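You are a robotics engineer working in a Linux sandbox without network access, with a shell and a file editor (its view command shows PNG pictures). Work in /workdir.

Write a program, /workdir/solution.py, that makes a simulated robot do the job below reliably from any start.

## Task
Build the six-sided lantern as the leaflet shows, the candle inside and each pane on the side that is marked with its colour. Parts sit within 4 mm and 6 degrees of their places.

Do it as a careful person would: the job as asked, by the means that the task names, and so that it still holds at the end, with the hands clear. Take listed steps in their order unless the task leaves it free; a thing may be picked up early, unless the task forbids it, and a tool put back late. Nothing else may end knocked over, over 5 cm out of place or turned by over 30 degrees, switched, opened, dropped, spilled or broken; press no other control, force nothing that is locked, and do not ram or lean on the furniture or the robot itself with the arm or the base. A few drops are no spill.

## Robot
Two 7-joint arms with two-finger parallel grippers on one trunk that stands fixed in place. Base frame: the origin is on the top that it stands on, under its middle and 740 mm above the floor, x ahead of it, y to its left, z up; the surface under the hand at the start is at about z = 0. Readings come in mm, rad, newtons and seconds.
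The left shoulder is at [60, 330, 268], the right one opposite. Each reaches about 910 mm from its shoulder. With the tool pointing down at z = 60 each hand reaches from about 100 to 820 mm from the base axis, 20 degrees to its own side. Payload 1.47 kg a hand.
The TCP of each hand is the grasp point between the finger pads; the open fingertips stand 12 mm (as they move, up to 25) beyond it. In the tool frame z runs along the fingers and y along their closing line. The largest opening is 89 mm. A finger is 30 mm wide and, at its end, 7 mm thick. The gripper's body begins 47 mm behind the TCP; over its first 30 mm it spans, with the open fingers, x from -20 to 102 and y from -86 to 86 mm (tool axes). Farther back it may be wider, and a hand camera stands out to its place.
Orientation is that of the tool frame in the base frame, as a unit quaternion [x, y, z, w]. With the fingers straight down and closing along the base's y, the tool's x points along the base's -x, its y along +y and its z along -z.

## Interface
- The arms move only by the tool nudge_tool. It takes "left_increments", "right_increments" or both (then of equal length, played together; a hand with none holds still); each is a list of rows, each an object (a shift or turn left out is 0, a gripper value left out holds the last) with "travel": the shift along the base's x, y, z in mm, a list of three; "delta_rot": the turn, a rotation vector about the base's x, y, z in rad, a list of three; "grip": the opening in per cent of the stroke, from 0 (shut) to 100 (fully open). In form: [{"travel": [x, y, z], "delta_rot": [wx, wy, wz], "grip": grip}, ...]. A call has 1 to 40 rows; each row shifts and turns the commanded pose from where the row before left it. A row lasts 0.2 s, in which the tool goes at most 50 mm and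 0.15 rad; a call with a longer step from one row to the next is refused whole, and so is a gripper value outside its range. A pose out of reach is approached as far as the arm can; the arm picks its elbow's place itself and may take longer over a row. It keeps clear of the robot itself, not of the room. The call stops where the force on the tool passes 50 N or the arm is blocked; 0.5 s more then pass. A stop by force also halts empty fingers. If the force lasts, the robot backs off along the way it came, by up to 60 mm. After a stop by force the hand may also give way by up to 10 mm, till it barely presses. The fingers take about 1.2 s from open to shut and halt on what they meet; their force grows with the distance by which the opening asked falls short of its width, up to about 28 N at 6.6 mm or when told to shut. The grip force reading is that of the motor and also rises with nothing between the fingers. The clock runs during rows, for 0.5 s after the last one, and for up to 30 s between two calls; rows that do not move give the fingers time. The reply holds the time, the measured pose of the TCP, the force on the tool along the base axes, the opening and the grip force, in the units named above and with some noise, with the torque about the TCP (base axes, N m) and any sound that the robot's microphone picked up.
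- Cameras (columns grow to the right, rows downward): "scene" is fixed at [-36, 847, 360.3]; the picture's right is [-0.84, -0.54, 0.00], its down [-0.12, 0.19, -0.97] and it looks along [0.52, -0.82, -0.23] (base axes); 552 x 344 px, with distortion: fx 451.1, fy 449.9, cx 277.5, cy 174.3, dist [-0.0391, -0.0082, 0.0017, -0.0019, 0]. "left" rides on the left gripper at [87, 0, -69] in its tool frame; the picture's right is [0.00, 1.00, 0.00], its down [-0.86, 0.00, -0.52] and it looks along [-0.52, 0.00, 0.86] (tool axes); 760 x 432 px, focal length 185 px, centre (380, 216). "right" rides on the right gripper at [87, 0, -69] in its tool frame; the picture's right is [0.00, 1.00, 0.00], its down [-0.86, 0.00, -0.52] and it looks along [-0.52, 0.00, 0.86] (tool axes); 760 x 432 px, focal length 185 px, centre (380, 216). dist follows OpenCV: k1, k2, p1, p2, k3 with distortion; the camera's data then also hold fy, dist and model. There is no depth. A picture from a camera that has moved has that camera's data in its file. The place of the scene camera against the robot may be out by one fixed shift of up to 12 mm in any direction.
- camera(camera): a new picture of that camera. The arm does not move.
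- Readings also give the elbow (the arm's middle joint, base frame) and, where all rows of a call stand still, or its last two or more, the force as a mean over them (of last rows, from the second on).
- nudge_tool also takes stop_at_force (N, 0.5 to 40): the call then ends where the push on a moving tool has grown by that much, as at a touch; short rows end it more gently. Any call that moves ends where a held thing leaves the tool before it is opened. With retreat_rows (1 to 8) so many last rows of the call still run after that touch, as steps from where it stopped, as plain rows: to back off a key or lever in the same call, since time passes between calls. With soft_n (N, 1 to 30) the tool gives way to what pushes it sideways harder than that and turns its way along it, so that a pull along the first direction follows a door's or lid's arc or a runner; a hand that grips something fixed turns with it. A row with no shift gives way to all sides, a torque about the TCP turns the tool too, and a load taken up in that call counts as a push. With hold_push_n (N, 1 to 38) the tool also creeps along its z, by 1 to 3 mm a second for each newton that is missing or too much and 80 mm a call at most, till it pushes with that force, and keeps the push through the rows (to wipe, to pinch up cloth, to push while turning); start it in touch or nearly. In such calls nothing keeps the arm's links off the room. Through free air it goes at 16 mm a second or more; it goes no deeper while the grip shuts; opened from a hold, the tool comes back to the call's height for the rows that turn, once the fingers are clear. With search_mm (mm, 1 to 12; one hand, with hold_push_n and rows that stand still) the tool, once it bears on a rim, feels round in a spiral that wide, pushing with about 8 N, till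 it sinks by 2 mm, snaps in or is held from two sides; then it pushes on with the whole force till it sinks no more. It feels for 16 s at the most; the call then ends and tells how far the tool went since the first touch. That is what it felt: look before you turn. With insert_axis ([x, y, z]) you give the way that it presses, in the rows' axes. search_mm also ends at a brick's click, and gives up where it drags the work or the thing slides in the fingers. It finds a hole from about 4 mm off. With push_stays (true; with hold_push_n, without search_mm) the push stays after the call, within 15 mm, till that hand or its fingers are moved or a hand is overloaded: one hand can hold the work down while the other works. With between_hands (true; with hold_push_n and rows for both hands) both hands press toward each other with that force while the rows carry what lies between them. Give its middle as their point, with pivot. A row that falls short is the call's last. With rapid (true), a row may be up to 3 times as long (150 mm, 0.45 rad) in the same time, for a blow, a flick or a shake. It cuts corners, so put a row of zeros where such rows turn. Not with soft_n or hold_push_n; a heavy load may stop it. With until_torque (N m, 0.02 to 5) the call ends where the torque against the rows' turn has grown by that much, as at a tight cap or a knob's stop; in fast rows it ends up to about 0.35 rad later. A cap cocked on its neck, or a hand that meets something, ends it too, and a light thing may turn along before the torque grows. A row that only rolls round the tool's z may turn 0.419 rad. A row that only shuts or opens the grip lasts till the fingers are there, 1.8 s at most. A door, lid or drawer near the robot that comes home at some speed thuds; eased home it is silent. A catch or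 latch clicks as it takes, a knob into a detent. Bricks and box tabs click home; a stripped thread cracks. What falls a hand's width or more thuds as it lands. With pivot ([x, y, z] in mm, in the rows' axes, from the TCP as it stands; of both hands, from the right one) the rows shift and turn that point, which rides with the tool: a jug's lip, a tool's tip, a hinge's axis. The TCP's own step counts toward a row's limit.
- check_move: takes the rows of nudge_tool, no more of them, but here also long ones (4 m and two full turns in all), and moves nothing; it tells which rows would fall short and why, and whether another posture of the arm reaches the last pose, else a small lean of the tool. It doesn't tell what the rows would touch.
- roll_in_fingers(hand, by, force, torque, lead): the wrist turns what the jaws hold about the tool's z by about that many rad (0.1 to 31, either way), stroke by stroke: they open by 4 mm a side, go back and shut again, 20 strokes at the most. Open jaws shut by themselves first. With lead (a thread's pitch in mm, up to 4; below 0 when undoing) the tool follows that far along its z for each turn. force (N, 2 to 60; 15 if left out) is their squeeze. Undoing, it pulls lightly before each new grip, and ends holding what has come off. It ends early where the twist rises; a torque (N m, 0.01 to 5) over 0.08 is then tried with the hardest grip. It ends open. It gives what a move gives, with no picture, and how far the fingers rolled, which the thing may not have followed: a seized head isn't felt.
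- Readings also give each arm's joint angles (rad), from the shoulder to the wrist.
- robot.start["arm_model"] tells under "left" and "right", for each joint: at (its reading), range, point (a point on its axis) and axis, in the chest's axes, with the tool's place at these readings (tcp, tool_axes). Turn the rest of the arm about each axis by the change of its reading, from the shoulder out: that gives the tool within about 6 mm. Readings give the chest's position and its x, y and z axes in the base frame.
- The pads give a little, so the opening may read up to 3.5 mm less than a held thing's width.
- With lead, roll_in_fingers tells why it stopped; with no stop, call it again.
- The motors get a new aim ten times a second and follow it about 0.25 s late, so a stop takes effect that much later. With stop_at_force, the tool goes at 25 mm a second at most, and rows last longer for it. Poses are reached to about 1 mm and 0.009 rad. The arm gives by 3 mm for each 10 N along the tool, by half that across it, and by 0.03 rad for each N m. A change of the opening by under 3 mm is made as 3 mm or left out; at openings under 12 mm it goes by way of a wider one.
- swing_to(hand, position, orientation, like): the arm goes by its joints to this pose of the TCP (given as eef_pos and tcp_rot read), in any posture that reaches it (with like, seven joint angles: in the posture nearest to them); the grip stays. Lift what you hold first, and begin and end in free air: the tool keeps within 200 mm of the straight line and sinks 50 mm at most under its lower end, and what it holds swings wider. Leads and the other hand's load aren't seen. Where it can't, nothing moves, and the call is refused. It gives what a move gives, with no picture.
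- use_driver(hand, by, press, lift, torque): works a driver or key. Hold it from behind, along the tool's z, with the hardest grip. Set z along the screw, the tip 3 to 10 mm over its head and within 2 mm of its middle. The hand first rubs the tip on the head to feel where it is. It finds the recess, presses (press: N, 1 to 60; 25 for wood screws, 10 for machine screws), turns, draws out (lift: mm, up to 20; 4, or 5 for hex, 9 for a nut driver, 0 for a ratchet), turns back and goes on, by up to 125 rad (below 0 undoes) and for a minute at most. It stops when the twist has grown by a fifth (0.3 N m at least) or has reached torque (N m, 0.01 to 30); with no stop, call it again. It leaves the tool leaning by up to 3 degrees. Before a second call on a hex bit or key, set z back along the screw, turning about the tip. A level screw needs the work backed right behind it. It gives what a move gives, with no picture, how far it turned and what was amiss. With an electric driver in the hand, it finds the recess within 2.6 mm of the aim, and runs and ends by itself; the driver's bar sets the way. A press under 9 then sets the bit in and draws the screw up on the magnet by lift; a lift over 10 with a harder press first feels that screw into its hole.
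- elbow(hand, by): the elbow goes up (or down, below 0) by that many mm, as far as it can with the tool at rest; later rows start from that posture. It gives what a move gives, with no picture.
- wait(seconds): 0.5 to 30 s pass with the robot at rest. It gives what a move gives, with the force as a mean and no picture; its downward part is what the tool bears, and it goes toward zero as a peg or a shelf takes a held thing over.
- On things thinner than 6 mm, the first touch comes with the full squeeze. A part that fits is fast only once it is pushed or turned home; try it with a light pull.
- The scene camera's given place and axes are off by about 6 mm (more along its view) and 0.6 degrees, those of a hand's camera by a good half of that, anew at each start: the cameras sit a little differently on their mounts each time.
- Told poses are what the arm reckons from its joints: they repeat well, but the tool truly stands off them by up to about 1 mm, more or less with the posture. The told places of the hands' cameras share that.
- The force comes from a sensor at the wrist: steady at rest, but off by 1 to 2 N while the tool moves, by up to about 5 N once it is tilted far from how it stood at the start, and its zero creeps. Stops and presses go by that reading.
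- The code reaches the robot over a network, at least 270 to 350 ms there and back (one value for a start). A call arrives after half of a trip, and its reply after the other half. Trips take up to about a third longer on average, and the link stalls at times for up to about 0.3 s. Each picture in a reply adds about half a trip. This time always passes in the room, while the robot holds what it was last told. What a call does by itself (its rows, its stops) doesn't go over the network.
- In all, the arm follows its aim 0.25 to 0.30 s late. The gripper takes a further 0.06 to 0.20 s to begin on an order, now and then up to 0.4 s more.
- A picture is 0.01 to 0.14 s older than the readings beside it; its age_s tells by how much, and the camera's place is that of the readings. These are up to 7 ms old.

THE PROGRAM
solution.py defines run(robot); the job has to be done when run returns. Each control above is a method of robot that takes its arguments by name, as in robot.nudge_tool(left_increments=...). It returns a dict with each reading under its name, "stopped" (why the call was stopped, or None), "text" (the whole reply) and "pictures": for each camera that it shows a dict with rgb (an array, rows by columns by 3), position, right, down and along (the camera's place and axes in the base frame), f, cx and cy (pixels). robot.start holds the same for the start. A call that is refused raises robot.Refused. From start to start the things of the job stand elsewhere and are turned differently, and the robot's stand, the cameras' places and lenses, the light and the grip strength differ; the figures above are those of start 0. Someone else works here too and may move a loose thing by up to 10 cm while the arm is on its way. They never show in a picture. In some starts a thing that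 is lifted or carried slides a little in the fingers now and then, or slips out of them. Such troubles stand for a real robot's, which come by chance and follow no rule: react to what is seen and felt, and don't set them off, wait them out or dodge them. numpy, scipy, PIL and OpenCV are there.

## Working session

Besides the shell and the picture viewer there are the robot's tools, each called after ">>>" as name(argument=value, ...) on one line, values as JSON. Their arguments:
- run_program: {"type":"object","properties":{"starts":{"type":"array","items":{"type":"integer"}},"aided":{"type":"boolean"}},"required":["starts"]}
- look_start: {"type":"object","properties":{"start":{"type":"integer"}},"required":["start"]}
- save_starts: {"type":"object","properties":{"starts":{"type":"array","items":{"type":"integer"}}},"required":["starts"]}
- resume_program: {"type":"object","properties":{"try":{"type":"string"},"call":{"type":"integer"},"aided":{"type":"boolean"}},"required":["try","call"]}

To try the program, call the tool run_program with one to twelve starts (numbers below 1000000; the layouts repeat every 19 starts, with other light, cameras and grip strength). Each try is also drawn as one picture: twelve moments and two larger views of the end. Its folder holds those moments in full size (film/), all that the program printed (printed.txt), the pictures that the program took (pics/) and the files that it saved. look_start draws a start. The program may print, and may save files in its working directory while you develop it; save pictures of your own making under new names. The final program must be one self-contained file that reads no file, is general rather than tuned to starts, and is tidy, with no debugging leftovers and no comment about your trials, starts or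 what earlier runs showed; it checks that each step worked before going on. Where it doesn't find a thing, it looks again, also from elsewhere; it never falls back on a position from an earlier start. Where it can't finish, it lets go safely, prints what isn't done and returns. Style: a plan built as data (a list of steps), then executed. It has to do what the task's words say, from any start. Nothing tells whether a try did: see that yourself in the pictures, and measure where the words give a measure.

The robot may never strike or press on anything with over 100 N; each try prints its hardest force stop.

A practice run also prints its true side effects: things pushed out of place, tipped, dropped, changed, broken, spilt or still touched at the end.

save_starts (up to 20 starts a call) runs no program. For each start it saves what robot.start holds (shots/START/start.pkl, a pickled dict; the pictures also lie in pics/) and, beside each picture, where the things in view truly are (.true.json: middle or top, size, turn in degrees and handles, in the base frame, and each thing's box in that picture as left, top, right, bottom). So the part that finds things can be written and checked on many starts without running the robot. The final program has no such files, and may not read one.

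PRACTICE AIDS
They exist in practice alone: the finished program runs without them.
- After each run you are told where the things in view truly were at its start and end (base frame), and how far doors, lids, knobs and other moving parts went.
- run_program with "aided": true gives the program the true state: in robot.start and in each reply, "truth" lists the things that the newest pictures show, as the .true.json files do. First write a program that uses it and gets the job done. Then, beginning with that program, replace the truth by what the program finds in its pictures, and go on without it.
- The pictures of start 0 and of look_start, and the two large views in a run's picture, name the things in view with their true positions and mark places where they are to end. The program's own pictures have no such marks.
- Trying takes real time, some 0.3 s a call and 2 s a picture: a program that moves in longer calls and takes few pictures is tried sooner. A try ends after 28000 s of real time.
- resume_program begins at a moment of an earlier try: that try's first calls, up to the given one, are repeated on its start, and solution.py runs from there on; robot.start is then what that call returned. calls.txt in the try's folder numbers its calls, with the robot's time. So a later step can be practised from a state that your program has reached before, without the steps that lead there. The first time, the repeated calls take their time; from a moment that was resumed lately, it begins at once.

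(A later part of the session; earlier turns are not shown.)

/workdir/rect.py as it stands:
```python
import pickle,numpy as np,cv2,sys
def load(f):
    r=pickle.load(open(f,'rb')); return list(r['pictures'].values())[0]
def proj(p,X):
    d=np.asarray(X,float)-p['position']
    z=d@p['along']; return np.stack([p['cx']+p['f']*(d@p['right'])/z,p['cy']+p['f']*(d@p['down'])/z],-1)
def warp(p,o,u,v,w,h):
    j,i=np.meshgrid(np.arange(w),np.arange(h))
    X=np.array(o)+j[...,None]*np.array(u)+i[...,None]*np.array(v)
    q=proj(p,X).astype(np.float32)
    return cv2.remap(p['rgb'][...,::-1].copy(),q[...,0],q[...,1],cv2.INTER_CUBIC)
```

View /workdir/v.png

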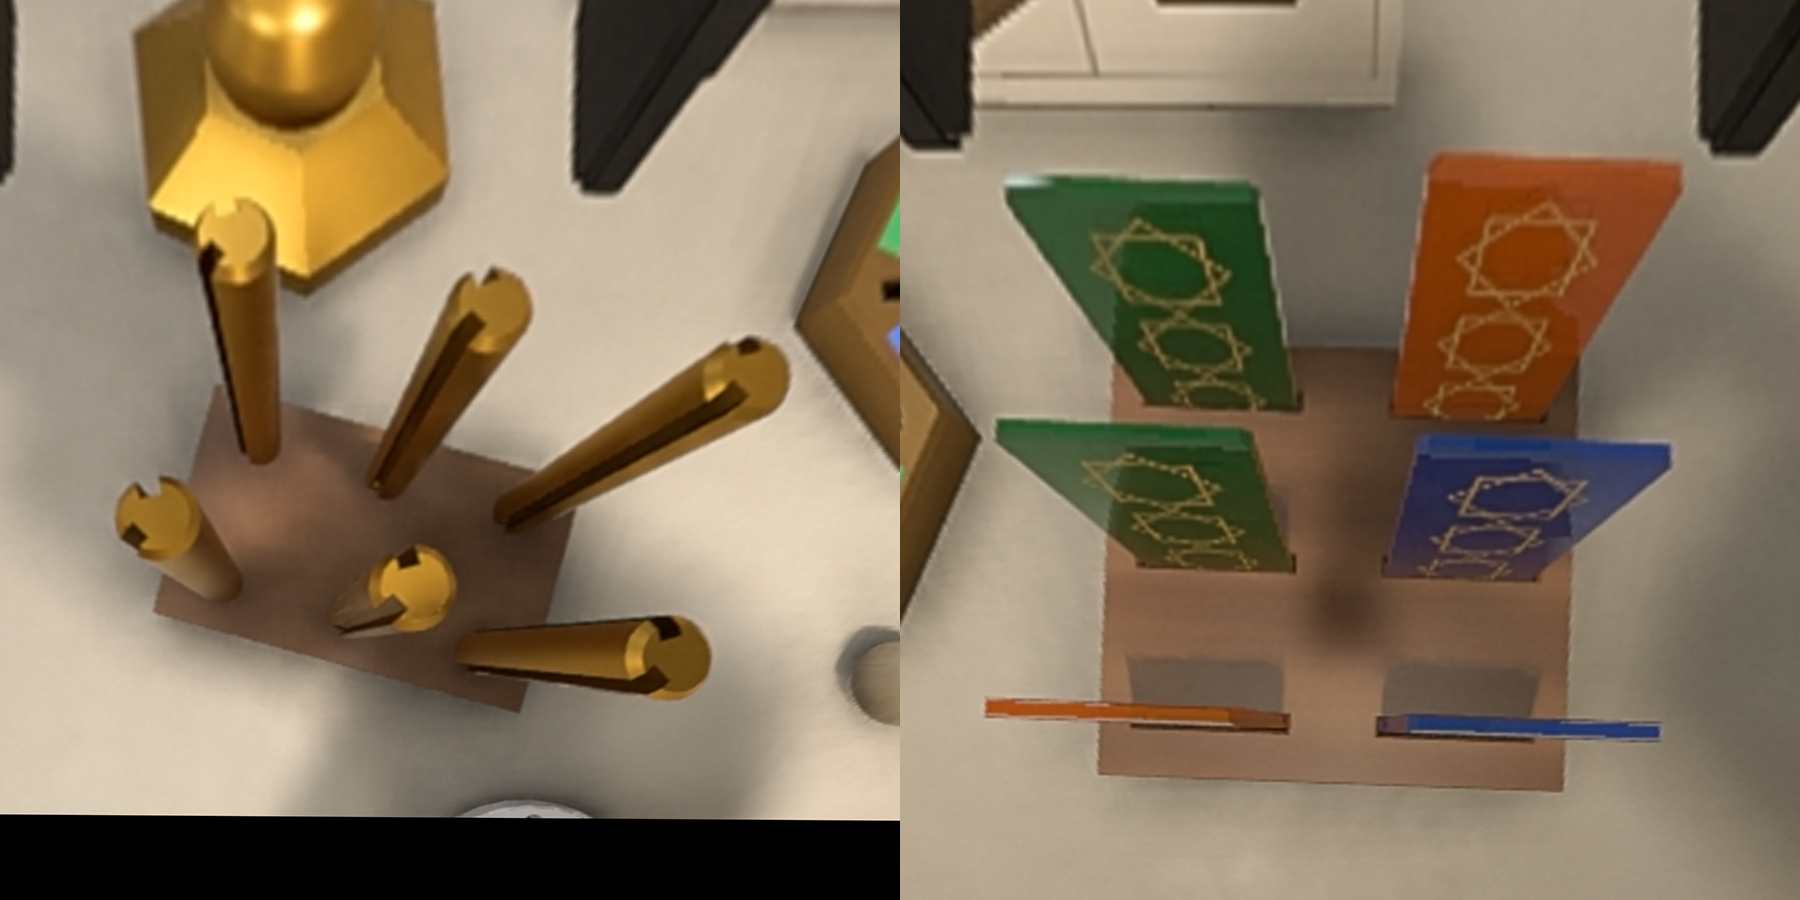

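```bash
cd /workdir; cat > lib.py <<'E'
import numpy as np, cv2, pickle, json
from scipy.spatial.transform import Rotation as Rot
DOWN=np.diag([-1.,1,-1])
def Rz(a): return Rot.from_euler('z',a,degrees=True).as_matrix()
def Ry(a): return Rot.from_euler('y',a,degrees=True).as_matrix()
def Rx(a): return Rot.from_euler('x',a,degrees=True).as_matrix()
SH={'left':np.array([60,330.]),'right':np.array([60,-330.])}
def wrap(a): return (a+180)%360-180
def azim(h,p): return np.degrees(np.arctan2(p[1]-SH[h][1],p[0]-SH[h][0]))
class B:
    def __init__(s,robot):
        s.r=robot; s.last=robot.start; s.n=0; s.log=[]
    def pose(s,h):
        return np.array(s.last[h+'_eef_pos'],float), Rot.from_quat(s.last[h+'_tcp_rot']).as_matrix()
    def show(s,h,tag):
        L=s.last
        print(tag,h[0],L[h+'_eef_pos'],'F',L[h+'_ft_force'],'M',L[h+'_moment'],'op',L[h+'_opening'],L[h+'_gripper_force'],'J',np.round(L[h+'_joint angles'],2).tolist(),'t',L['time_s'],L['stopped'] or '')
    def send(s,h,poses,grip=None,**kw):
        p0,R0=s.pose(h); rows=[]
        for p,R in poses:
            row={'travel':(p-p0).tolist(),'delta_rot':Rot.from_matrix(R@R0.T).as_rotvec().tolist()}
            if grip is not None: row['grip']=grip
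            rows.append(row); p0,R0=p,R
        for i in range(0,len(rows),40):
            s.last=s.r.nudge_tool(**{h+'_increments':rows[i:i+40]},**kw)
        s.show(h,'mv %s'%np.round(poses[-1][0],1))
    def move(s,h,p=None,R=None,grip=None,step=40,rstep=.14,**kw):
        p0,R0=s.pose(h)
        d=np.zeros(3) if p is None else np.array(p,float)-p0
        w=np.zeros(3) if R is None else Rot.from_matrix(R@R0.T).as_rotvec()
        n=int(max(1,np.ceil(np.linalg.norm(d)/step),np.ceil(np.linalg.norm(w)/rstep)))
        s.send(h,[(p0+d*i/n,Rot.from_rotvec(w*i/n).as_matrix()@R0) for i in range(1,n+1)],grip,**kw)
    def go(s,h,p,yaw,grip=None,step=40,**kw):
        p0,R0=s.pose(h); p=np.array(p,float)
        y0=np.degrees(np.arctan2(-R0[1,0],-R0[0,0]))
        j7=np.degrees(s.last[h+'_joint angles'][6])
        a0,a1=azim(h,p0),azim(h,p)
        d0=180+(j7 if h=='left' else -j7)*SIGN[h]
        y0=a0+d0+wrap(y0-a0-d0)
        y1=a1+(yaw-a1)%360
        tilt=Rot.from_matrix(R0@(Rz(y0)@DOWN).T).as_rotvec()
        n=int(max(1,np.ceil(np.linalg.norm(p-p0)/step),np.ceil(np.hypot(np.radians(y1-y0),np.linalg.norm(tilt))/.14)))
        s.send(h,[(p0+(p-p0)*i/n,Rot.from_rotvec(tilt*(1-i/n)).as_matrix()@Rz(y0+(y1-y0)*i/n)@DOWN) for i in range(1,n+1)],grip,**kw)
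    def grip(s,h,g):
        s.last=s.r.nudge_tool(**{h+'_increments':[{'grip':g}]})
        s.show(h,'grip %s'%g)
    def pic(s,h,name):
        r=s.r.camera(camera=h); r['read']={k:v for k,v in s.last.items() if k not in('pictures','text')}
        pickle.dump(r,open(f'{name}.pkl','wb'))
        return r
SIGN={'left':1,'right':-1}
E
python3 - <<'E'
import pickle,numpy as np
from lib import *
for s in range(19):
    st=pickle.load(open(f'shots/{s}/start.pkl','rb'))
    print(s,*[(h[0],round(azim(h,st[h+'_eef_pos'])),np.round(np.degrees(st[h+'_joint angles'])).astype(int).tolist()) for h in('left','right')])
E
```

```text
0 ('l', -16, [37, -25, -17, 130, -8, 74, -157]) ('r', 35, [48, -18, -11, 117, -3, 81, -142])
1 ('l', -16, [69, -34, -41, 127, -22, 81, -143]) ('r', 37, [45, -15, -7, 113, -2, 82, -142])
2 ('l', 26, [-33, -15, 6, 119, 1, 76, 152]) ('r', 49, [45, 4, 4, 93, 0, 83, -131])
3 ('l', -38, [40, -14, -2, 117, 0, 76, -142]) ('r', 12, [74, -43, -40, 122, -27, 93, -139])
4 ('l', -23, [39, -16, -15, 123, -4, 73, -154]) ('r', 25, [83, -21, -50, 120, -16, 74, -141])
5 ('l', 83, [-82, -14, -1, 129, 0, 65, 97]) ('r', 48, [43, 2, 4, 98, 0, 80, -132])
6 ('l', -35, [60, -19, -21, 116, -7, 82, -139]) ('r', 15, [75, -41, -46, 132, -29, 81, -138])
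7 ('l', -39, [40, -12, -1, 120, 0, 72, -141]) ('r', -58, [-88, -41, 23, 143, 15, 76, 107])
8 ('l', 82, [-82, -15, -1, 125, 0, 70, 98]) ('r', 36, [24, 4, 12, 109, -1, 67, -144])
9 ('l', -25, [40, -13, -14, 118, -3, 74, -152]) ('r', 28, [62, -33, -25, 124, -13, 87, -138])
10 ('l', -33, [61, -23, -23, 124, -9, 77, -138]) ('r', 19, [80, -33, -47, 122, -24, 83, -139])
11 ('l', -35, [22, 4, 13, 114, -1, 63, -144]) ('r', 9, [70, -49, -40, 129, -29, 92, -139])
12 ('l', -21, [38, -17, -15, 129, -5, 67, -155]) ('r', 18, [79, -36, -47, 127, -26, 80, -138])
13 ('l', -23, [40, -15, -14, 120, -4, 75, -153]) ('r', 20, [81, -32, -48, 122, -23, 81, -138])
14 ('l', -37, [48, -16, -10, 122, -3, 74, -141]) ('r', 27, [62, -35, -25, 125, -14, 88, -138])
15 ('l', -29, [26, -6, 3, 117, 0, 69, -151]) ('r', 10, [71, -47, -41, 130, -29, 89, -139])
16 ('l', -24, [71, -20, -41, 120, -13, 75, -145]) ('r', 32, [60, -24, -21, 119, -9, 84, -139])
17 ('l', -20, [38, -19, -16, 129, -5, 69, -155]) ('r', 25, [87, -21, -53, 117, -17, 77, -140])
18 ('l', -40, [35, -10, 4, 116, 1, 74, -141]) ('r', 16, [68, -35, -42, 131, -23, 78, -143])
```

```bash
cd /workdir; sed -i "s/d0=180+(j7 if h=='left' else -j7)\*SIGN\[h\]/d0=180+j7*SIGN[h]/" lib.py; cat lib.py > solution.py; cat >> solution.py <<'E'
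def run(robot):
    b=B(robot)
    b.go('right',[300,-300,300],-90,grip=100)
    b.go('left',[300,500,300],-90)
    b.go('left',[350,128,200],-90)
    for i,(yaw,d,z) in enumerate(((-90,30,120),(-90,40,50),(180,40,50),(90,40,50),(45,0,100))):
        b.go('left',[350+d*np.cos(np.radians(yaw)),128+d*np.sin(np.radians(yaw)),z],yaw); b.pic('left',f'plinth{i}')
    b.go('left',[350,128,220],90)
    b.go('left',[276,452,220],165,grip=45); b.pic('left','post_hi')
    b.go('left',[276,452,170],165); b.pic('left','post_mid')
    b.go('left',[276,452,125],165); b.pic('left','post_lo')
    b.grip('left',0); b.pic('left','post_grip')
    b.go('left',[276,452,160],165); b.pic('left','post_lift')
    b.go('left',[276,452,280],165); b.pic('left','post_lift2')
    b.go('left',[330,128,280],165)
    b.go('right',[330,-60,200],90)
    b.move('right',[330,40,200],Rx(55)@Rz(90)@DOWN); b.pic('right','post_side0')
    b.go('left',[330,128,300],75); b.pic('right','post_side1')
    b.go('right',[300,-200,250],90)
    b.go('left',[276,452,280],165)
    b.go('left',[276,452,145],165)
    b.move('left',[276,452,120],step=5,stop_at_force=5)
    b.grip('left',45)
    b.go('left',[276,452,220],165)
    b.go('left',[428,441,160],120,grip=60); b.pic('left','roof_hi')
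    b.go('left',[428,441,88],120); b.pic('left','roof_lo')
    b.grip('left',0); b.pic('left','roof_grip')
    b.go('left',[428,441,340],120); b.pic('left','roof_lift')
    b.go('left',[330,200,380],120)
    b.go('right',[330,-60,200],90)
    b.move('right',[330,70,215],Rx(70)@Rz(90)@DOWN); b.pic('right','roof_side0')
    b.go('left',[330,150,440],120); b.pic('right','roof_side1')
    b.go('right',[300,-200,250],90)
    b.go('left',[428,441,340],120)
    b.go('left',[428,441,100],120)
    b.move('left',[428,441,80],step=5,stop_at_force=5)
    b.grip('left',60)
    b.go('left',[400,400,250],120)
    b.go('right',[362,-134,160],-92,grip=30); b.pic('right','pane_hi')
    b.go('right',[362,-134,112],-92); b.pic('right','pane_lo')
    b.grip('right',0); b.pic('right','pane_grip')
    b.go('right',[362,-134,280],-92); b.pic('right','pane_lift')
    b.go('right',[330,0,280],-92)
    b.go('left',[330,200,200],-90)
    b.move('left',[330,90,200],Rx(-55)@Rz(-90)@DOWN); b.pic('left','pane_side0')
    b.go('right',[330,0,300],180); b.pic('left','pane_side1')
E
```

```text
(no output)
```

>>> run_program(starts=[8], aided=true)

```text
start 8: the program ran to its end; ended at 132 s after 72 calls; force stops 0; side effects: hex pane3 is still touched; picture: runs/003_start8/film.png
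truly, at the start (base frame, mm): lantern plinth middle [350.0, 128.0, 11.0], turned 157.0 degrees; lantern post middle [218.0, 467.0, 70.0], turned -105.0 degrees; lantern post middle [204.0, 414.0, 70.0], turned -105.0 degrees; lantern post middle [190.0, 361.0, 70.0], turned -105.0 degrees; lantern post middle [276.0, 452.0, 70.0], turned -105.0 degrees; lantern post middle [262.0, 399.0, 70.0], turned -105.0 degrees; lantern post middle [248.0, 345.0, 70.0], turned -105.0 degrees; orange pane middle [255.0, -46.0, 62.0], turned -92.0 degrees; green pane middle [310.0, -48.0, 62.0], turned -92.0 degrees; blue pane middle [252.0, -130.0, 62.0], turned -92.0 degrees; orange pane middle [362.0, -134.0, 62.0], turned -92.0 degrees; green pane middle [361.0, -49.0, 62.0], turned -92.0 degrees; blue pane middle [307.0, -132.0, 62.0], turned -92.0 degrees; flameless votive middle [178.0, 163.0, 34.0], turned -93.0 degrees; lantern roof middle [428.0, 441.0, 51.0], turned -54.0 degrees; leaflet middle [579.0, 100.0, 133.0], turned -90.0 degrees
truly, at the end (base frame, mm): lantern plinth middle [350.0, 128.0, 11.0], turned 157.0 degrees; lantern post middle [218.0, 467.0, 70.0], turned -105.0 degrees; lantern post middle [204.0, 414.0, 70.0], turned -105.0 degrees; lantern post middle [190.0, 361.0, 70.0], turned -105.0 degrees; lantern post middle [277.0, 452.0, 70.0], turned -104.0 degrees; lantern post middle [262.0, 399.0, 70.0], turned -105.0 degrees; lantern post middle [248.0, 345.0, 70.0], turned -105.0 degrees; orange pane middle [255.0, -46.0, 62.0], turned -92.0 degrees; green pane middle [310.0, -48.0, 62.0], turned -92.0 degrees; blue pane middle [252.0, -130.0, 62.0], turned -92.0 degrees; orange pane middle [330.0, 1.0, 250.0], turned -180.0 degrees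; green pane middle [361.0, -49.0, 62.0], turned -92.0 degrees; blue pane middle [307.0, -132.0, 62.0], turned -92.0 degrees; flameless votive middle [178.0, 163.0, 34.0], turned -93.0 degrees; lantern roof middle [428.0, 442.0, 51.0], turned -54.0 degrees; pane holder middle [306.0, -90.0, 12.0], turned -92.0 degrees
 0.1] op 88.8 0.1 J [-0.57, -0.48, 1.2, 2.63, 2.02, 1.25, 0.86] t 87.3 
mv [330. 150. 440.] l [330.2, 149.7, 440.3] F [0.2, 0.1, -1.7] M [-0.02, 0.01, 0.01] op 20.4 28.1 J [-0.62, -0.7, 0.69, 1.81, 0.44, 1.87, -0.97] t 89.4 
mv [ 300. -200.  250.] r [300.0, -199.6, 250.6] F [0.3, -0.1, -0.1] M [0.03, 0.05, 0.01] op 88.8 0.1 J [-0.59, -1.08, 0.74, 2.53, 0.65, 1.56, 1.38] t 92.7 
mv [428. 441. 340.] l [428.5, 442.0, 340.2] F [0.3, -0.4, -1.8] M [0.07, 0.03, 0.02] op 20.4 28.3 J [-0.79, -0.35, 0.4, 2.04, 0.14, 1.43, -1.48] t 95.4 
mv [428. 441. 100.] l [428.0, 440.1, 100.1] F [0.1, -0.2, -1.6] M [0.04, 0.01, 0.01] op 20.4 27.9 J [-0.78, -0.08, 0.5, 2.52, 0.05, 0.69, -1.37] t 97.8 
mv [428. 441.  80.] l [428.1, 441.6, 91.2] F [0.2, -0.1, -0.3] M [0.04, -0.08, 0.02] op 20.4 28.1 J [-0.79, -0.05, 0.5, 2.53, 0.04, 0.65, -1.36] t 99.5 stopped in row 4 (left hand): the force on the tool changed by as much as was asked; the commanded pose now lies on the row's line, as far along as the tool got
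grip 60 l [428.1, 441.6, 91.2] F [0.0, -0.2, 0.0] M [0.04, -0.01, 0.02] op 53.6 0.1 J [-0.79, -0.05, 0.5, 2.53, 0.03, 0.65, -1.36] t 101.3 
mv [400. 400. 250.] l [399.7, 399.6, 250.1] F [0.4, 0.2, -0.2] M [-0.02, 0.06, 0.01] op 53.6 0.1 J [-0.7, -0.48, 0.43, 2.39, 0.21, 1.2, -1.44] t 103.2 
mv [ 362. -134.  160.] r [362.7, -132.7, 160.2] F [0.0, -0.3, 0.1] M [0.06, 0.0, -0.01] op 27.2 0.1 J [-0.04, -0.33, 0.6, 2.52, 0.23, 0.91, -1.14] t 108.8 
mv [ 362. -134.  112.] r [361.2, -134.5, 111.9] F [0.4, 0.0, 0.3] M [0.0, 0.04, 0.0] op 27.2 0.1 J [-0.05, -0.22, 0.63, 2.6, 0.19, 0.74, -1.1] t 110.9 
grip 0 r [361.0, -134.3, 112.3] F [-0.6, -0.1, 0.0] M [0.04, 0.09, 0.01] op 4.0 25.6 J [-0.05, -0.22, 0.63, 2.6, 0.2, 0.74, -1.11] t 113.2 
mv [ 362. -134.  280.] r [362.4, -133.8, 280.0] F [0.0, 0.1, -0.9] M [-0.01, 0.0, -0.01] op 4.0 25.4 J [-0.03, -0.46, 0.51, 2.28, 0.23, 1.29, -1.17] t 115.8 
mv [330.   0. 280.] r [330.9, -1.2, 279.8] F [0.0, -0.3, -0.3] M [0.05, -0.02, 0.0] op 4.0 25.7 J [-0.0, -0.26, 0.8, 2.08, 0.19, 1.25, -0.83] t 119.0 
mv [330. 200. 200.] l [329.2, 200.4, 200.4] F [0.0, 0.0, 0.1] M [0.01, 0.01, 0.02] op 53.6 0.1 J [-0.86, -1.23, 0.98, 2.55, 0.89, 1.58, 1.19] t 123.8 
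mv [330.  90. 200.] l [330.2, 90.0, 200.8] F [1.6, -1.2, 2.2] M [0.4, 0.17, -0.1] op 53.6 0.0 J [-0.78, -0.82, 0.9, 2.78, 1.54, 1.62, 0.91] t 126.2 
mv [330.   0. 300.] r [329.1, 1.1, 300.0] F [0.5, -0.1, -0.3] M [0.02, 0.06, -0.01] op 4.0 25.7 J [-0.31, -0.39, 1.02, 2.01, 0.33, 1.35, 0.6] t 131.1
```

```bash
cd /workdir; head -32 runs/003_start8/printed.txt | cut -c1-200; python3 -c "
from rect import *
ims=[load(f'runs/003_start8/{n}.pkl')['rgb'][:,130:630,::-1] for n in ['post_mid','post_grip','post_lift2','post_side0','post_side1','roof_lo','roof_side0','roof_side1','pane_hi','pane_lift','pane_side0','pane_side1']]
cv2.imwrite('v.png',np.vstack([np.hstack(ims[i:i+4]) for i in (0,4,8)]))
"
```

```text
mv [ 300. -300.  300.] r [299.6, -299.4, 299.0] F [0.0, -0.1, 0.2] M [0.03, 0.0, 0.01] op 88.8 0.0 J [0.04, -0.84, 0.06, 2.51, 0.04, 1.47, -1.5] t 3.2 
mv [300. 500. 300.] l [299.3, 500.0, 300.3] F [0.1, -0.1, 0.0] M [0.0, 0.01, 0.01] op 88.8 0.0 J [-0.86, -0.66, 0.18, 2.4, 0.11, 1.39, 0.83] t 6.6 
mv [350. 128. 200.] l [349.9, 127.6, 200.1] F [-0.3, -0.2, 0.3] M [0.02, -0.05, 0.01] op 88.8 0.1 J [-0.59, -0.76, 1.03, 2.44, 0.67, 1.25, 1.61] t 9.7 
mv [350.  98. 120.] l [350.1, 98.4, 119.8] F [0.2, -0.2, 0.0] M [0.02, 0.03, 0.02] op 88.8 0.0 J [-0.7, -0.66, 1.33, 2.49, 0.79, 1.0, 1.64] t 11.3 
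mv [350.  88.  50.] l [350.6, 88.1, 50.2] F [0.1, 0.0, -0.3] M [-0.01, 0.01, 0.02] op 88.8 0.1 J [-0.93, -0.61, 1.68, 2.52, 0.94, 0.78, 1.59] t 13.2 
mv [310. 128.  50.] l [309.6, 127.9, 49.8] F [0.0, 0.0, -0.1] M [0.01, -0.01, 0.01] op 88.8 0.1 J [-0.5, -0.31, 1.28, 2.74, 0.58, 0.57, 0.26] t 17.4 
mv [350. 168.  50.] l [350.0, 167.5, 49.9] F [0.3, -0.1, 0.0] M [0.0, 0.05, 0.01] op 88.8 0.1 J [-0.36, -0.13, 0.91, 2.74, 0.22, 0.49, -1.23] t 21.3 
mv [350. 128. 100.] l [350.2, 127.5, 100.9] F [-0.1, 0.0, 0.0] M [-0.01, -0.02, 0.01] op 88.8 0.0 J [-0.19, -0.24, 0.82, 2.63, 0.28, 0.7, -1.95] t 24.2 
mv [350. 128. 220.] l [350.4, 128.7, 219.9] F [0.4, -0.2, 0.1] M [0.02, 0.06, 0.01] op 88.8 0.1 J [-0.26, -0.55, 0.76, 2.43, 0.41, 1.16, -1.32] t 27.0 
mv [276. 452. 220.] l [275.8, 451.9, 219.0] F [0.7, -0.1, 0.0] M [0.01, 0.11, 0.02] op 40.0 0.0 J [-0.83, -0.83, 0.26, 2.72, 0.21, 1.26, -0.98] t 30.0 
mv [276. 452. 170.] l [276.3, 451.4, 170.4] F [-0.1, -0.1, -0.1] M [0.02, -0.01, 0.01] op 40.0 0.0 J [-0.83, -0.79, 0.3, 2.83, 0.24, 1.09, -0.99] t 31.9 
mv [276. 452. 125.] l [276.2, 451.9, 124.6] F [0.1, 0.1, 0.0] M [-0.02, 0.02, 0.0] op 40.0 0.1 J [-0.81, -0.7, 0.33, 2.92, 0.27, 0.91, -0.98] t 34.0 
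grip 0 l [275.9, 452.0, 124.8] F [0.1, 0.0, 0.0] M [-0.01, 0.03, 0.01] op 18.0 28.1 J [-0.81, -0.7, 0.33, 2.93, 0.27, 0.91, -0.98] t 36.3 
mv [276. 452. 160.] l [275.9, 452.5, 159.7] F [0.1, 0.0, -0.3] M [0.0, 0.02, 0.01] op 18.0 27.8 J [-0.83, -0.78, 0.32, 2.86, 0.26, 1.05, -0.99] t 38.1 
mv [276. 452. 280.] l [276.0, 451.5, 280.3] F [0.2, 0.0, -0.8] M [0.01, 0.02, 0.02] op 18.0 27.9 J [-0.85, -0.85, 0.24, 2.55, 0.18, 1.43, -0.98] t 40.6 
mv [330. 128. 280.] l [329.6, 128.2, 280.1] F [0.0, 0.1, -0.9] M [0.0, 0.0, 0.01] op 18.0 27.8 J [-0.66, -0.96, 0.89, 2.29, 0.69, 1.58, -0.3] t 44.2 
mv [330. -60. 200.] r [330.1, -60.1, 200.3] F [-0.2, -0.5, 0.2] M [0.08, -0.03, 0.01] op 88.8 0.1 J [-0.69, -0.96, 1.18, 2.32, 0.87, 1.42, 1.64] t 49.8 
mv [330.  40. 200.] r [330.1, 39.9, 200.9] F [0.3, -0.6, 0.0] M [0.06, 0.03, 0.04] op 88.8 0.1 J [-0.55, -0.64, 1.14, 2.61, 1.78, 1.21, 1.08] t 52.3 
mv [330. 128. 300.] l [330.5, 127.5, 299.6] F [0.1, -0.1, -0.7] M [0.02, 0.0, 0.01] op 18.0 28.5 J [-0.3, -0.68, 0.7, 2.27, 0.42, 1.44, -1.61] t 56.3 
mv [ 300. -200.  250.] r [299.6, -199.6, 249.5] F [0.1, -0.3, 0.0] M [0.02, 0.03, 0.0] op 88.8 0.1 J [-0.57, -1.08, 0.74, 2.54, 0.64, 1.55, 1.39] t 59.2 
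mv [276. 452. 280.] l [276.1, 451.8, 280.3] F [0.4, -0.1, -0.7] M [0.01, 0.07, 0.02] op 18.0 27.8 J [-0.93, -0.87, 0.29, 2.55, 0.22, 1.44, -1.03] t 62.6 
mv [276. 452. 145.] l [275.7, 451.1, 144.9] F [-0.1, -0.1, -0.7] M [0.02, -0.01, 0.02] op 18.0 27.8 J [-0.89, -0.77, 0.4, 2.89, 0.33, 1.01, -1.04] t 64.4 
mv [276. 452. 120.] l [277.2, 452.3, 125.0] F [0.0, -0.4, 0.8] M [-0.04, 0.04, 0.02] op 18.0 28.1 J [-0.89, -0.71, 0.42, 2.92, 0.34, 0.92, -1.04] t 66.6 stopped in row 5 (left hand): the force on the 
grip 45 l [276.7, 452.8, 125.0] F [0.3, 0.0, 0.0] M [0.01, 0.05, 0.01] op 40.0 0.1 J [-0.89, -0.71, 0.41, 2.92, 0.34, 0.92, -1.04] t 68.4 
mv [276. 452. 220.] l [275.6, 451.2, 219.7] F [0.3, 0.1, 0.1] M [-0.01, 0.04, 0.02] op 40.0 0.0 J [-0.91, -0.87, 0.33, 2.72, 0.26, 1.27, -1.03] t 70.1 
mv [428. 441. 160.] l [428.7, 441.1, 160.1] F [0.2, 0.0, 0.2] M [-0.01, 0.02, 0.02] op 53.2 0.0 J [-0.78, -0.21, 0.48, 2.45, 0.12, 0.89, -1.44] t 72.2 
mv [428. 441.  88.] l [428.2, 440.7, 87.8] F [0.3, -0.1, 0.2] M [0.01, 0.05, 0.01] op 53.2 0.0 J [-0.78, -0.04, 0.49, 2.54, 0.04, 0.64, -1.37] t 74.2 
grip 0 l [429.1, 440.9, 91.0] F [0.0, -0.1, 4.6] M [-0.02, 0.02, 0.01] op 20.4 27.8 J [-0.78, -0.05, 0.49, 2.53, 0.04, 0.65, -1.37] t 76.8 
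mv [428. 441. 340.] l [426.0, 441.0, 338.0] F [0.2, 0.1, -1.7] M [-0.01, 0.01, 0.02] op 20.4 28.3 J [-0.78, -0.36, 0.4, 2.05, 0.13, 1.42, -1.47] t 79.9 
mv [330. 200. 380.] l [330.1, 200.1, 379.1] F [-0.2, 0.2, -1.4] M [-0.04, -0.02, 0.03] op 20.4 27.8 J [-0.58, -0.8, 0.6, 2.1, 0.43, 1.73, -1.12] t 82.8 
mv [330. -60. 200.] r [329.6, -59.4, 200.3] F [0.5, -0.5, -0.2] M [0.08, 0.07, 0.0] op 88.8 0.0 J [-0.68, -0.96, 1.18, 2.32, 0.87, 1.41, 1.64] t 84.6 
mv [330.  70. 215.] r [329.7, 68.9, 214.6] F [0.6, -0.5, -0.2] M [0.07, 0.03, 0.1] op 88.8 0.1 J [-0.57, -0.48, 1.2, 2.63, 2.02, 1.25, 0.86] t 87.3 
```

View /workdir/v.png

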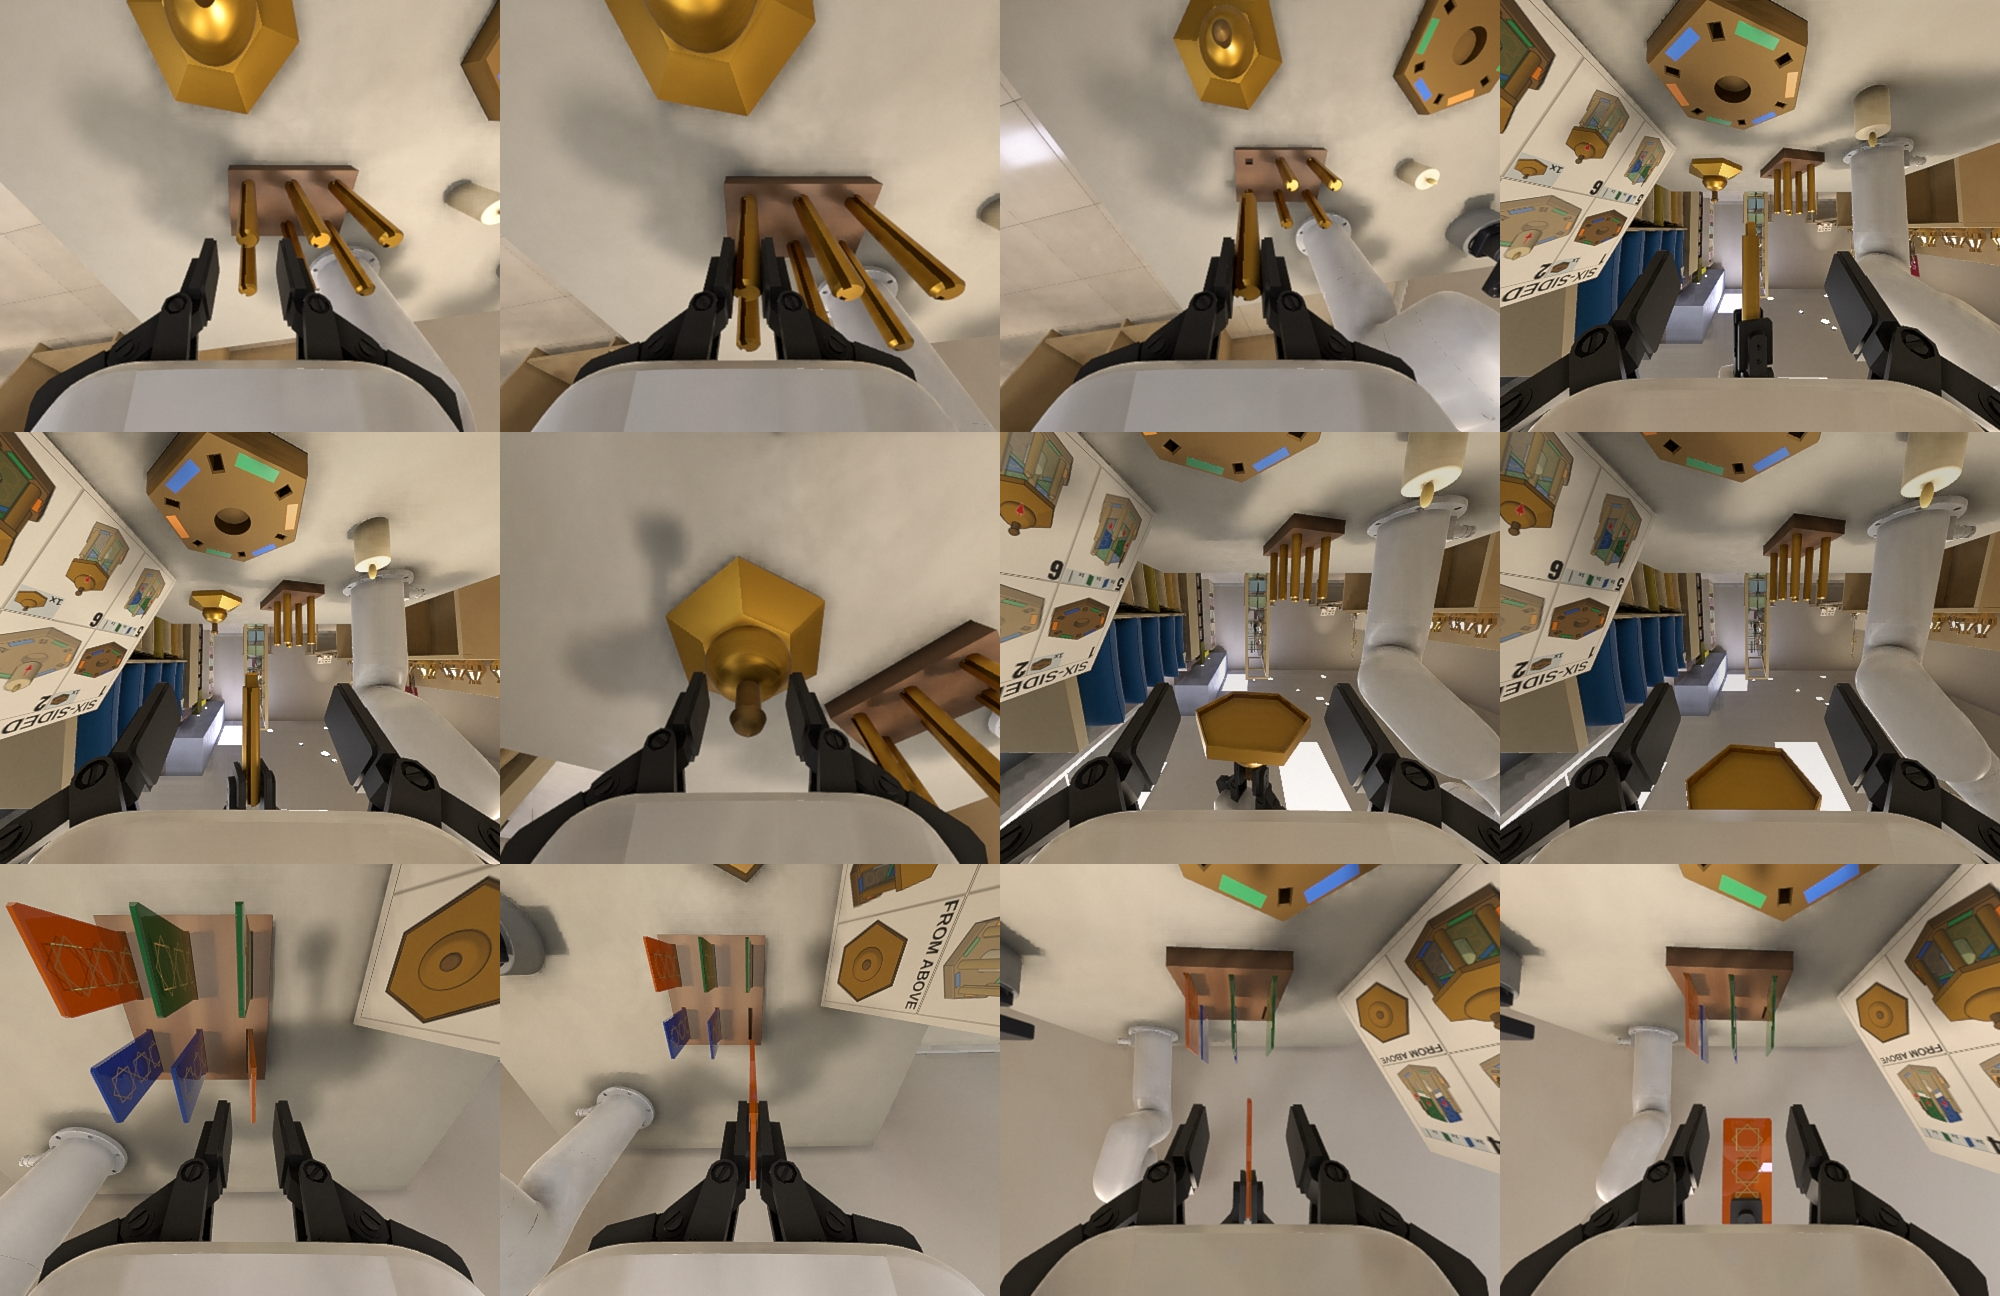

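```bash
cd /workdir; python3 -c "
from rect import *
L=lambda n:load(f'runs/003_start8/{n}.pkl')
def top(p,c,z,half,s,yaw=0):
    n=int(2*half/s); a=np.radians(yaw); u=np.array([np.cos(a),np.sin(a),0]); v=np.array([np.sin(a),-np.cos(a),0])
    return warp(p,np.array([c[0],c[1],z])-half*u-half*v,u*s,v*s,n,n)
a=top(L('plinth2'),(350,128),22,90,.2,157)
def side(p,x,y,z,hw,hh,s): return warp(p,[x-hw,y,z+hh],[s,0,0],[0,0,-s],int(2*hw/s),int(2*hh/s))
b=np.vstack([np.hstack([side(L('post_side0'),330,128,178,15,22.5,.1),side(L('post_side1'),330,128,198,15,22.5,.1),side(L('pane_side0'),330,25,190,15,22.5,.1)]),
 np.hstack([side(L('pane_side1'),330,0,210,30,22.5,.1),side(L('post_side1'),330,128,295,15,22.5,.1)])])
cv2.imwrite('v.png',np.hstack([a,b]))
"
```

```text
(no output)
```

View /workdir/v.png

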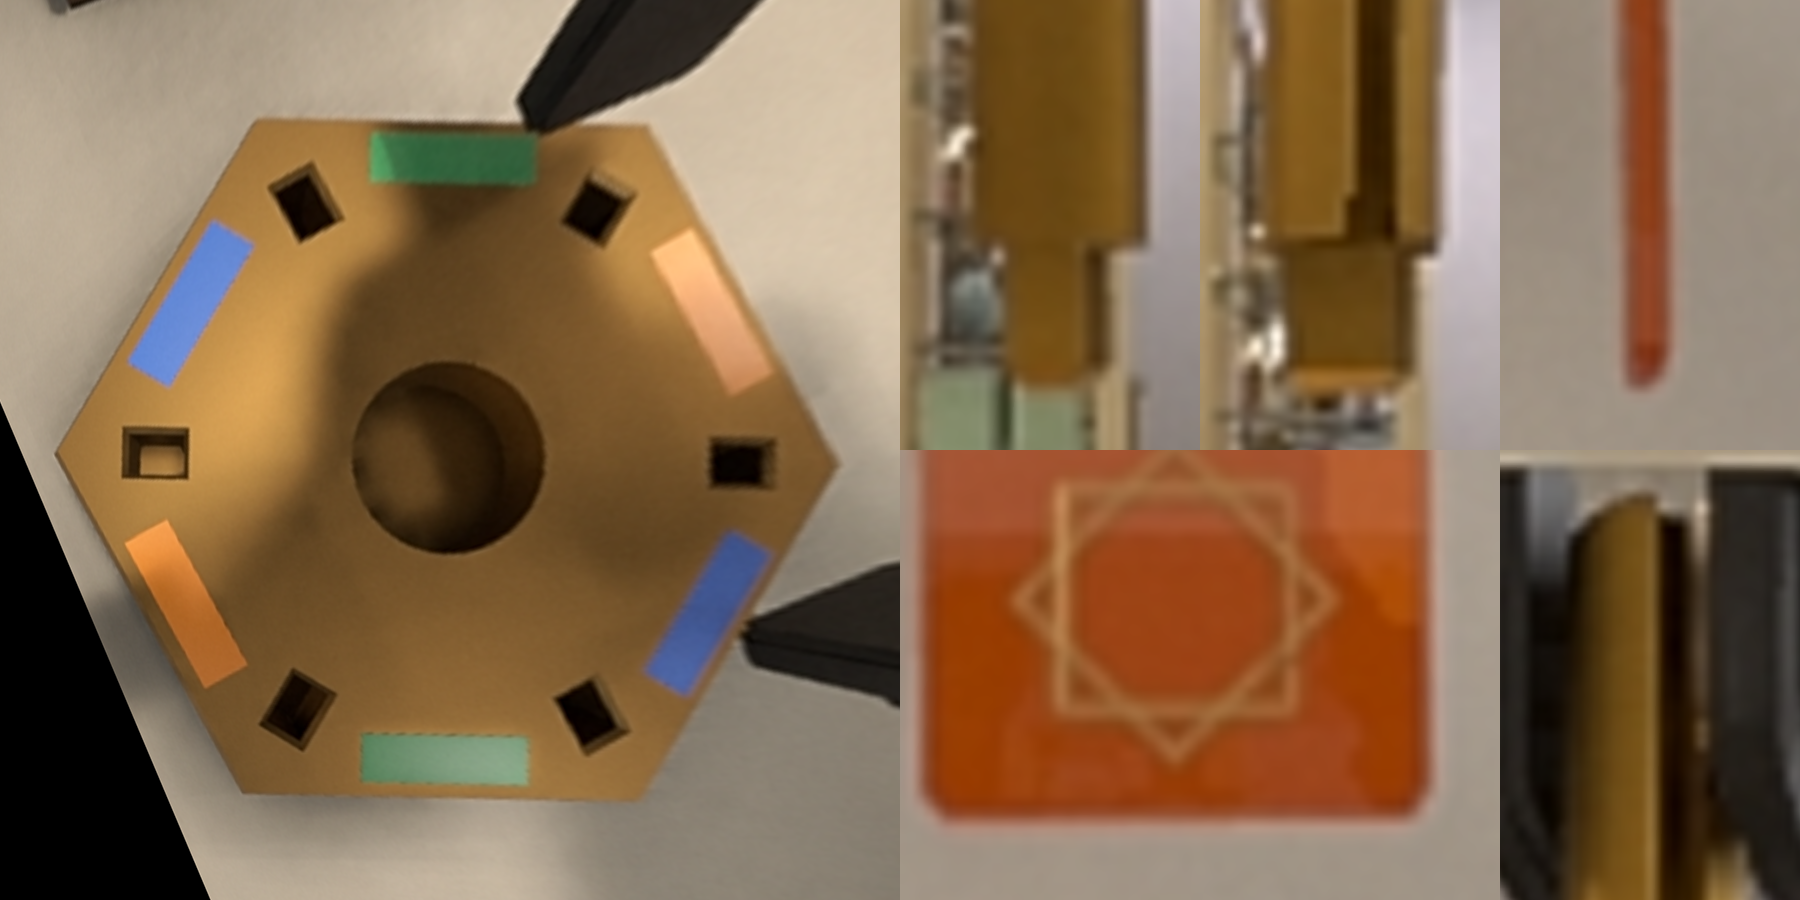

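```bash
cd /workdir; cat > calib0.py <<'E'
from rect import *
from lib import *
from scipy.optimize import least_squares
from scipy.ndimage import map_coordinates, gaussian_filter1d
import sys
def camR(p):
    R=np.column_stack([p['right'],p['down'],p['along']]); u,_,v=np.linalg.svd(R); return u@v
def seg(a,b,n,m=.12):
    t=np.linspace(m,1-m,n)[:,None]; a=np.array(a,float);b=np.array(b,float)
    return a+(b-a)*t, np.tile((b-a)/np.linalg.norm(b-a),(n,1))
def model(g):
    P=[];T=[];K=[]
    for k in range(6):
        def add(a,b,n,ang,kind):
            p,t=seg(a,b,n); P.append(p@Rz(ang).T);T.append(t@Rz(ang).T);K.extend([kind]*n)
        a0,a1,w,r0,r1,sw,hx,rc,zm=g
        c=[(a0,-w,zm),(a1,-w,zm),(a1,w,zm),(a0,w,zm)]
        for i in range(4): add(c[i],c[(i+1)%4],[4,12][i%2],60*k+30,0)
        c=[(r0,-sw,22),(r1,-sw,22),(r1,sw,22),(r0,sw,22)]
        for i in range(4): add(c[i],c[(i+1)%4],4,60*k,1)
        add((hx,0,22),(hx/2,hx*.8660254,22),16,60*k,2)
        for a in range(0,60,6):
            P.append(np.array([[rc,0,22]])@Rz(60*k+a).T);T.append(np.array([[0,1,0.]])@Rz(60*k+a).T);K.append(3)
    return np.vstack(P),np.vstack(T),np.array(K)
def project(p,x,X):
    R=camR(p); pos=p['position']+R@x[:3]; R=R@Rot.from_rotvec(np.radians(x[3:6])).as_matrix()
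    d=(X-pos)@R; n=d[:,:2]/d[:,2:]; n=n*(1+x[7]/100*(n**2).sum(1,keepdims=True))
    return (p['f']+x[6])*n+[p['cx']+x[8],p['cy']+x[9]]
def measure(img,q,n,rng):
    s=np.arange(-rng-1,rng+1.01,.25); xy=q[:,None]+s[None,:,None]*n[:,None]
    v=np.stack([map_coordinates(img[...,c],[xy[...,1],xy[...,0]],order=1) for c in range(3)],-1)
    g=np.linalg.norm(gaussian_filter1d(v,2,axis=1,order=1),axis=2)[:,3:-3]; s=s[3:-3]
    i=np.clip((g*np.exp(-(s/rng)**2/2)).argmax(1),1,len(s)-2); r=np.arange(len(q))
    a,b,c=g[r,i-1],g[r,i],g[r,i+1]
    return s[i]+.25*np.clip((a-c)/(2*(a-2*b+c)-1e-9),-1,1), b*4
def bundle(pics,pose,free,show=None):
    x=np.r_[np.zeros(8),-.5,-.5,pose,56.5,67,17,53.3,66.7,5.3,80,19.5,22,np.zeros(3*len(pics))]
    def world(x):
        P,T,K=model(x[13:22]); R=Rz(x[12]); return P@R.T+[x[10],x[11],0],T@R.T,K
    for rng in (8,5,3,2,1.5,1.5):
        P,T,K=world(x); obs=[]
        for j,p in enumerate(pics):
            Pj=P+x[22+3*j:25+3*j]
            q=project(p,x,Pj); t=project(p,x,Pj+T*.1)-q; t/=np.linalg.norm(t,axis=1)[:,None]; n=t[:,::-1]*[1,-1]
            d,g=measure(p['rgb'].astype(float),q,n,rng); ok=(g>6)&(q[:,1]>4)&(q[:,1]<330)
            obs.append((ok,(q+d[:,None]*n)[ok],n[ok]))
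        fr=list(range(6))+[10,11,12] if rng>4 else free
        def res(y):
            z=x.copy(); z[fr]=y; P=world(z)[0]
            return np.concatenate([((project(p,z,P[ok]+z[22+3*j:25+3*j])-q)*n).sum(1) for j,(p,(ok,q,n)) in enumerate(zip(pics,obs))]+[z[22:]*1.0,z[:3]*.05,z[8:10]*.01])
        r=least_squares(res,x[fr],loss='cauchy',f_scale=max(.25,rng/6)); x[fr]=r.x
    e=res(x[fr]); KK=np.concatenate([K[o[0]] for o in obs])
    np.set_printoptions(precision=2,suppress=True,linewidth=200)
    print('cam',x[:10],'pose',x[10:13],'\n geo',x[13:22],'\n off',x[22:],'\n med',[round(float(np.median(abs(e[:len(KK)][KK==k]))),3) for k in range(4)])
    return x
if __name__=='__main__':
    pics=[load(f'runs/003_start8/plinth{i}.pkl') for i in range(5)]
    base=list(range(6))+list(range(10,21))
    bundle(pics,[350,128,157],base)
    bundle(pics,[350,128,157],base+list(range(22,37)))
    bundle(pics,[350,128,157],list(range(37)))
    for p in pics:
        pass
    for i in range(5):
        r=pickle.load(open(f'runs/003_start8/plinth{i}.pkl','rb')); p=pics[i]
        R=Rot.from_quat(r['read']['left_tcp_rot']).as_matrix()
        print(R.T@(p['position']-r['read']['left_eef_pos']),(R.T@p['along']).round(4).tolist(),p['age_s'])
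E
time python3 calib0.py
```

```text
cam [-0.34 -0.3  -2.94 -0.03  0.76 -0.58  0.    0.   -0.5  -0.5 ] pose [351.08 128.   156.98] 
 geo [56.74 66.89 17.17 53.48 67.15  5.32 80.4  19.78 22.  ] 
 off [0. 0. 0. 0. 0. 0. 0. 0. 0. 0. 0. 0. 0. 0. 0.] 
 med [0.159, 0.237, 0.181, 0.134]
cam [-0.33 -0.25 -2.84 -0.01  0.77 -0.63  0.    0.   -0.5  -0.5 ] pose [351.07 127.99 157.03] 
 geo [56.68 66.84 17.16 53.43 67.09  5.32 80.34 19.75 22.  ] 
 off [-0.03 -0.01  0.07  0.    0.01  0.01  0.02 -0.05 -0.06  0.04  0.06  0.09 -0.04 -0.01 -0.12] 
 med [0.151, 0.22, 0.192, 0.116]
cam [-0.31 -0.18 -2.72 -0.11  0.75 -0.61 -0.15 -0.38 -0.54 -0.15] pose [351.07 128.   157.  ] 
 geo [56.62 66.78 17.15 53.43 67.13  5.32 80.4  19.75 22.24] 
 off [-0.02  0.    0.07  0.    0.    0.01  0.02 -0.06 -0.05  0.04  0.07  0.09 -0.03 -0.02 -0.14] 
 med [0.143, 0.249, 0.147, 0.103]
[ 87.     0.85 -69.21] [-0.5186, 0.002, 0.855] 0.046
[ 86.91   0.93 -68.87] [-0.5186, -0.0006, 0.855] 0.046
[ 87.83   0.12 -68.95] [-0.5174, -0.0003, 0.8558] 0.034
[ 86.59  -1.29 -69.31] [-0.5176, 0.0013, 0.8556] 0.036
[ 85.76  -0.94 -69.12] [-0.5159, 0.0018, 0.8567] 0.049
real	0m10.069s
user	0m16.999s
sys	0m0.150s
```

```bash
cd /workdir; cat lib.py > solution.py; cat >> solution.py <<'E'
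def run(robot):
    b=B(robot)
    b.go('right',[300,-300,300],-90,grip=100)
    h='left'
    cmd=list(b.pose(h))
    def rep(tag):
        p,R=b.pose(h)
        print(tag,np.round(p-cmd[0],2),np.round(np.degrees(Rot.from_matrix(R@cmd[1].T).as_rotvec()),2),b.last[h+'_ft_force'],np.round(b.last[h+'_joint angles'],3).tolist(),b.last['time_s'])
    def step(d,w=0,n=1,still=0,**kw):
        rows=[{'travel':(np.array(d,float)/n).tolist(),'delta_rot':[0,0,np.radians(w)/n]}]*n+[{'travel':[0,0,0]}]*still
        b.last=robot.nudge_tool(**{h+'_increments':rows},**kw)
        cmd[0]=cmd[0]+d; cmd[1]=Rz(w)@cmd[1]; rep(f'step {d} {w} {n} {still}')
    def wait(t=.5):
        b.last=robot.wait(seconds=t); rep('   wait')
    step([200,-250,0],-90,n=14); wait(); wait(); wait(2)
    step([40,-300,-10],-90,n=14); wait(); wait(); wait(2)
    for d in ([.3,0,0],[.3,0,0],[-.3,0,0],[0,.3,0],[0,.5,0],[0,-1,0],[1,0,0]):
        step(d); wait()
    step([0,0,0],.3); wait()
    step([0,0,-30],n=3); wait(); wait()
    step([0,0,-30],n=6,still=3); wait()
    step([0,0,-60],n=12,stop_at_force=5); wait()
    step([0,0,60],n=2); wait()
    step([0,0,0],-100,n=13); wait(); wait(); wait(2)
    step([0,0,-60],n=12,stop_at_force=5); wait()
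    print(b.last['text'])
    print(robot.check_move(left_increments=[{'travel':[-230,60,-100]}]))
E
```

```text
(no output)
```

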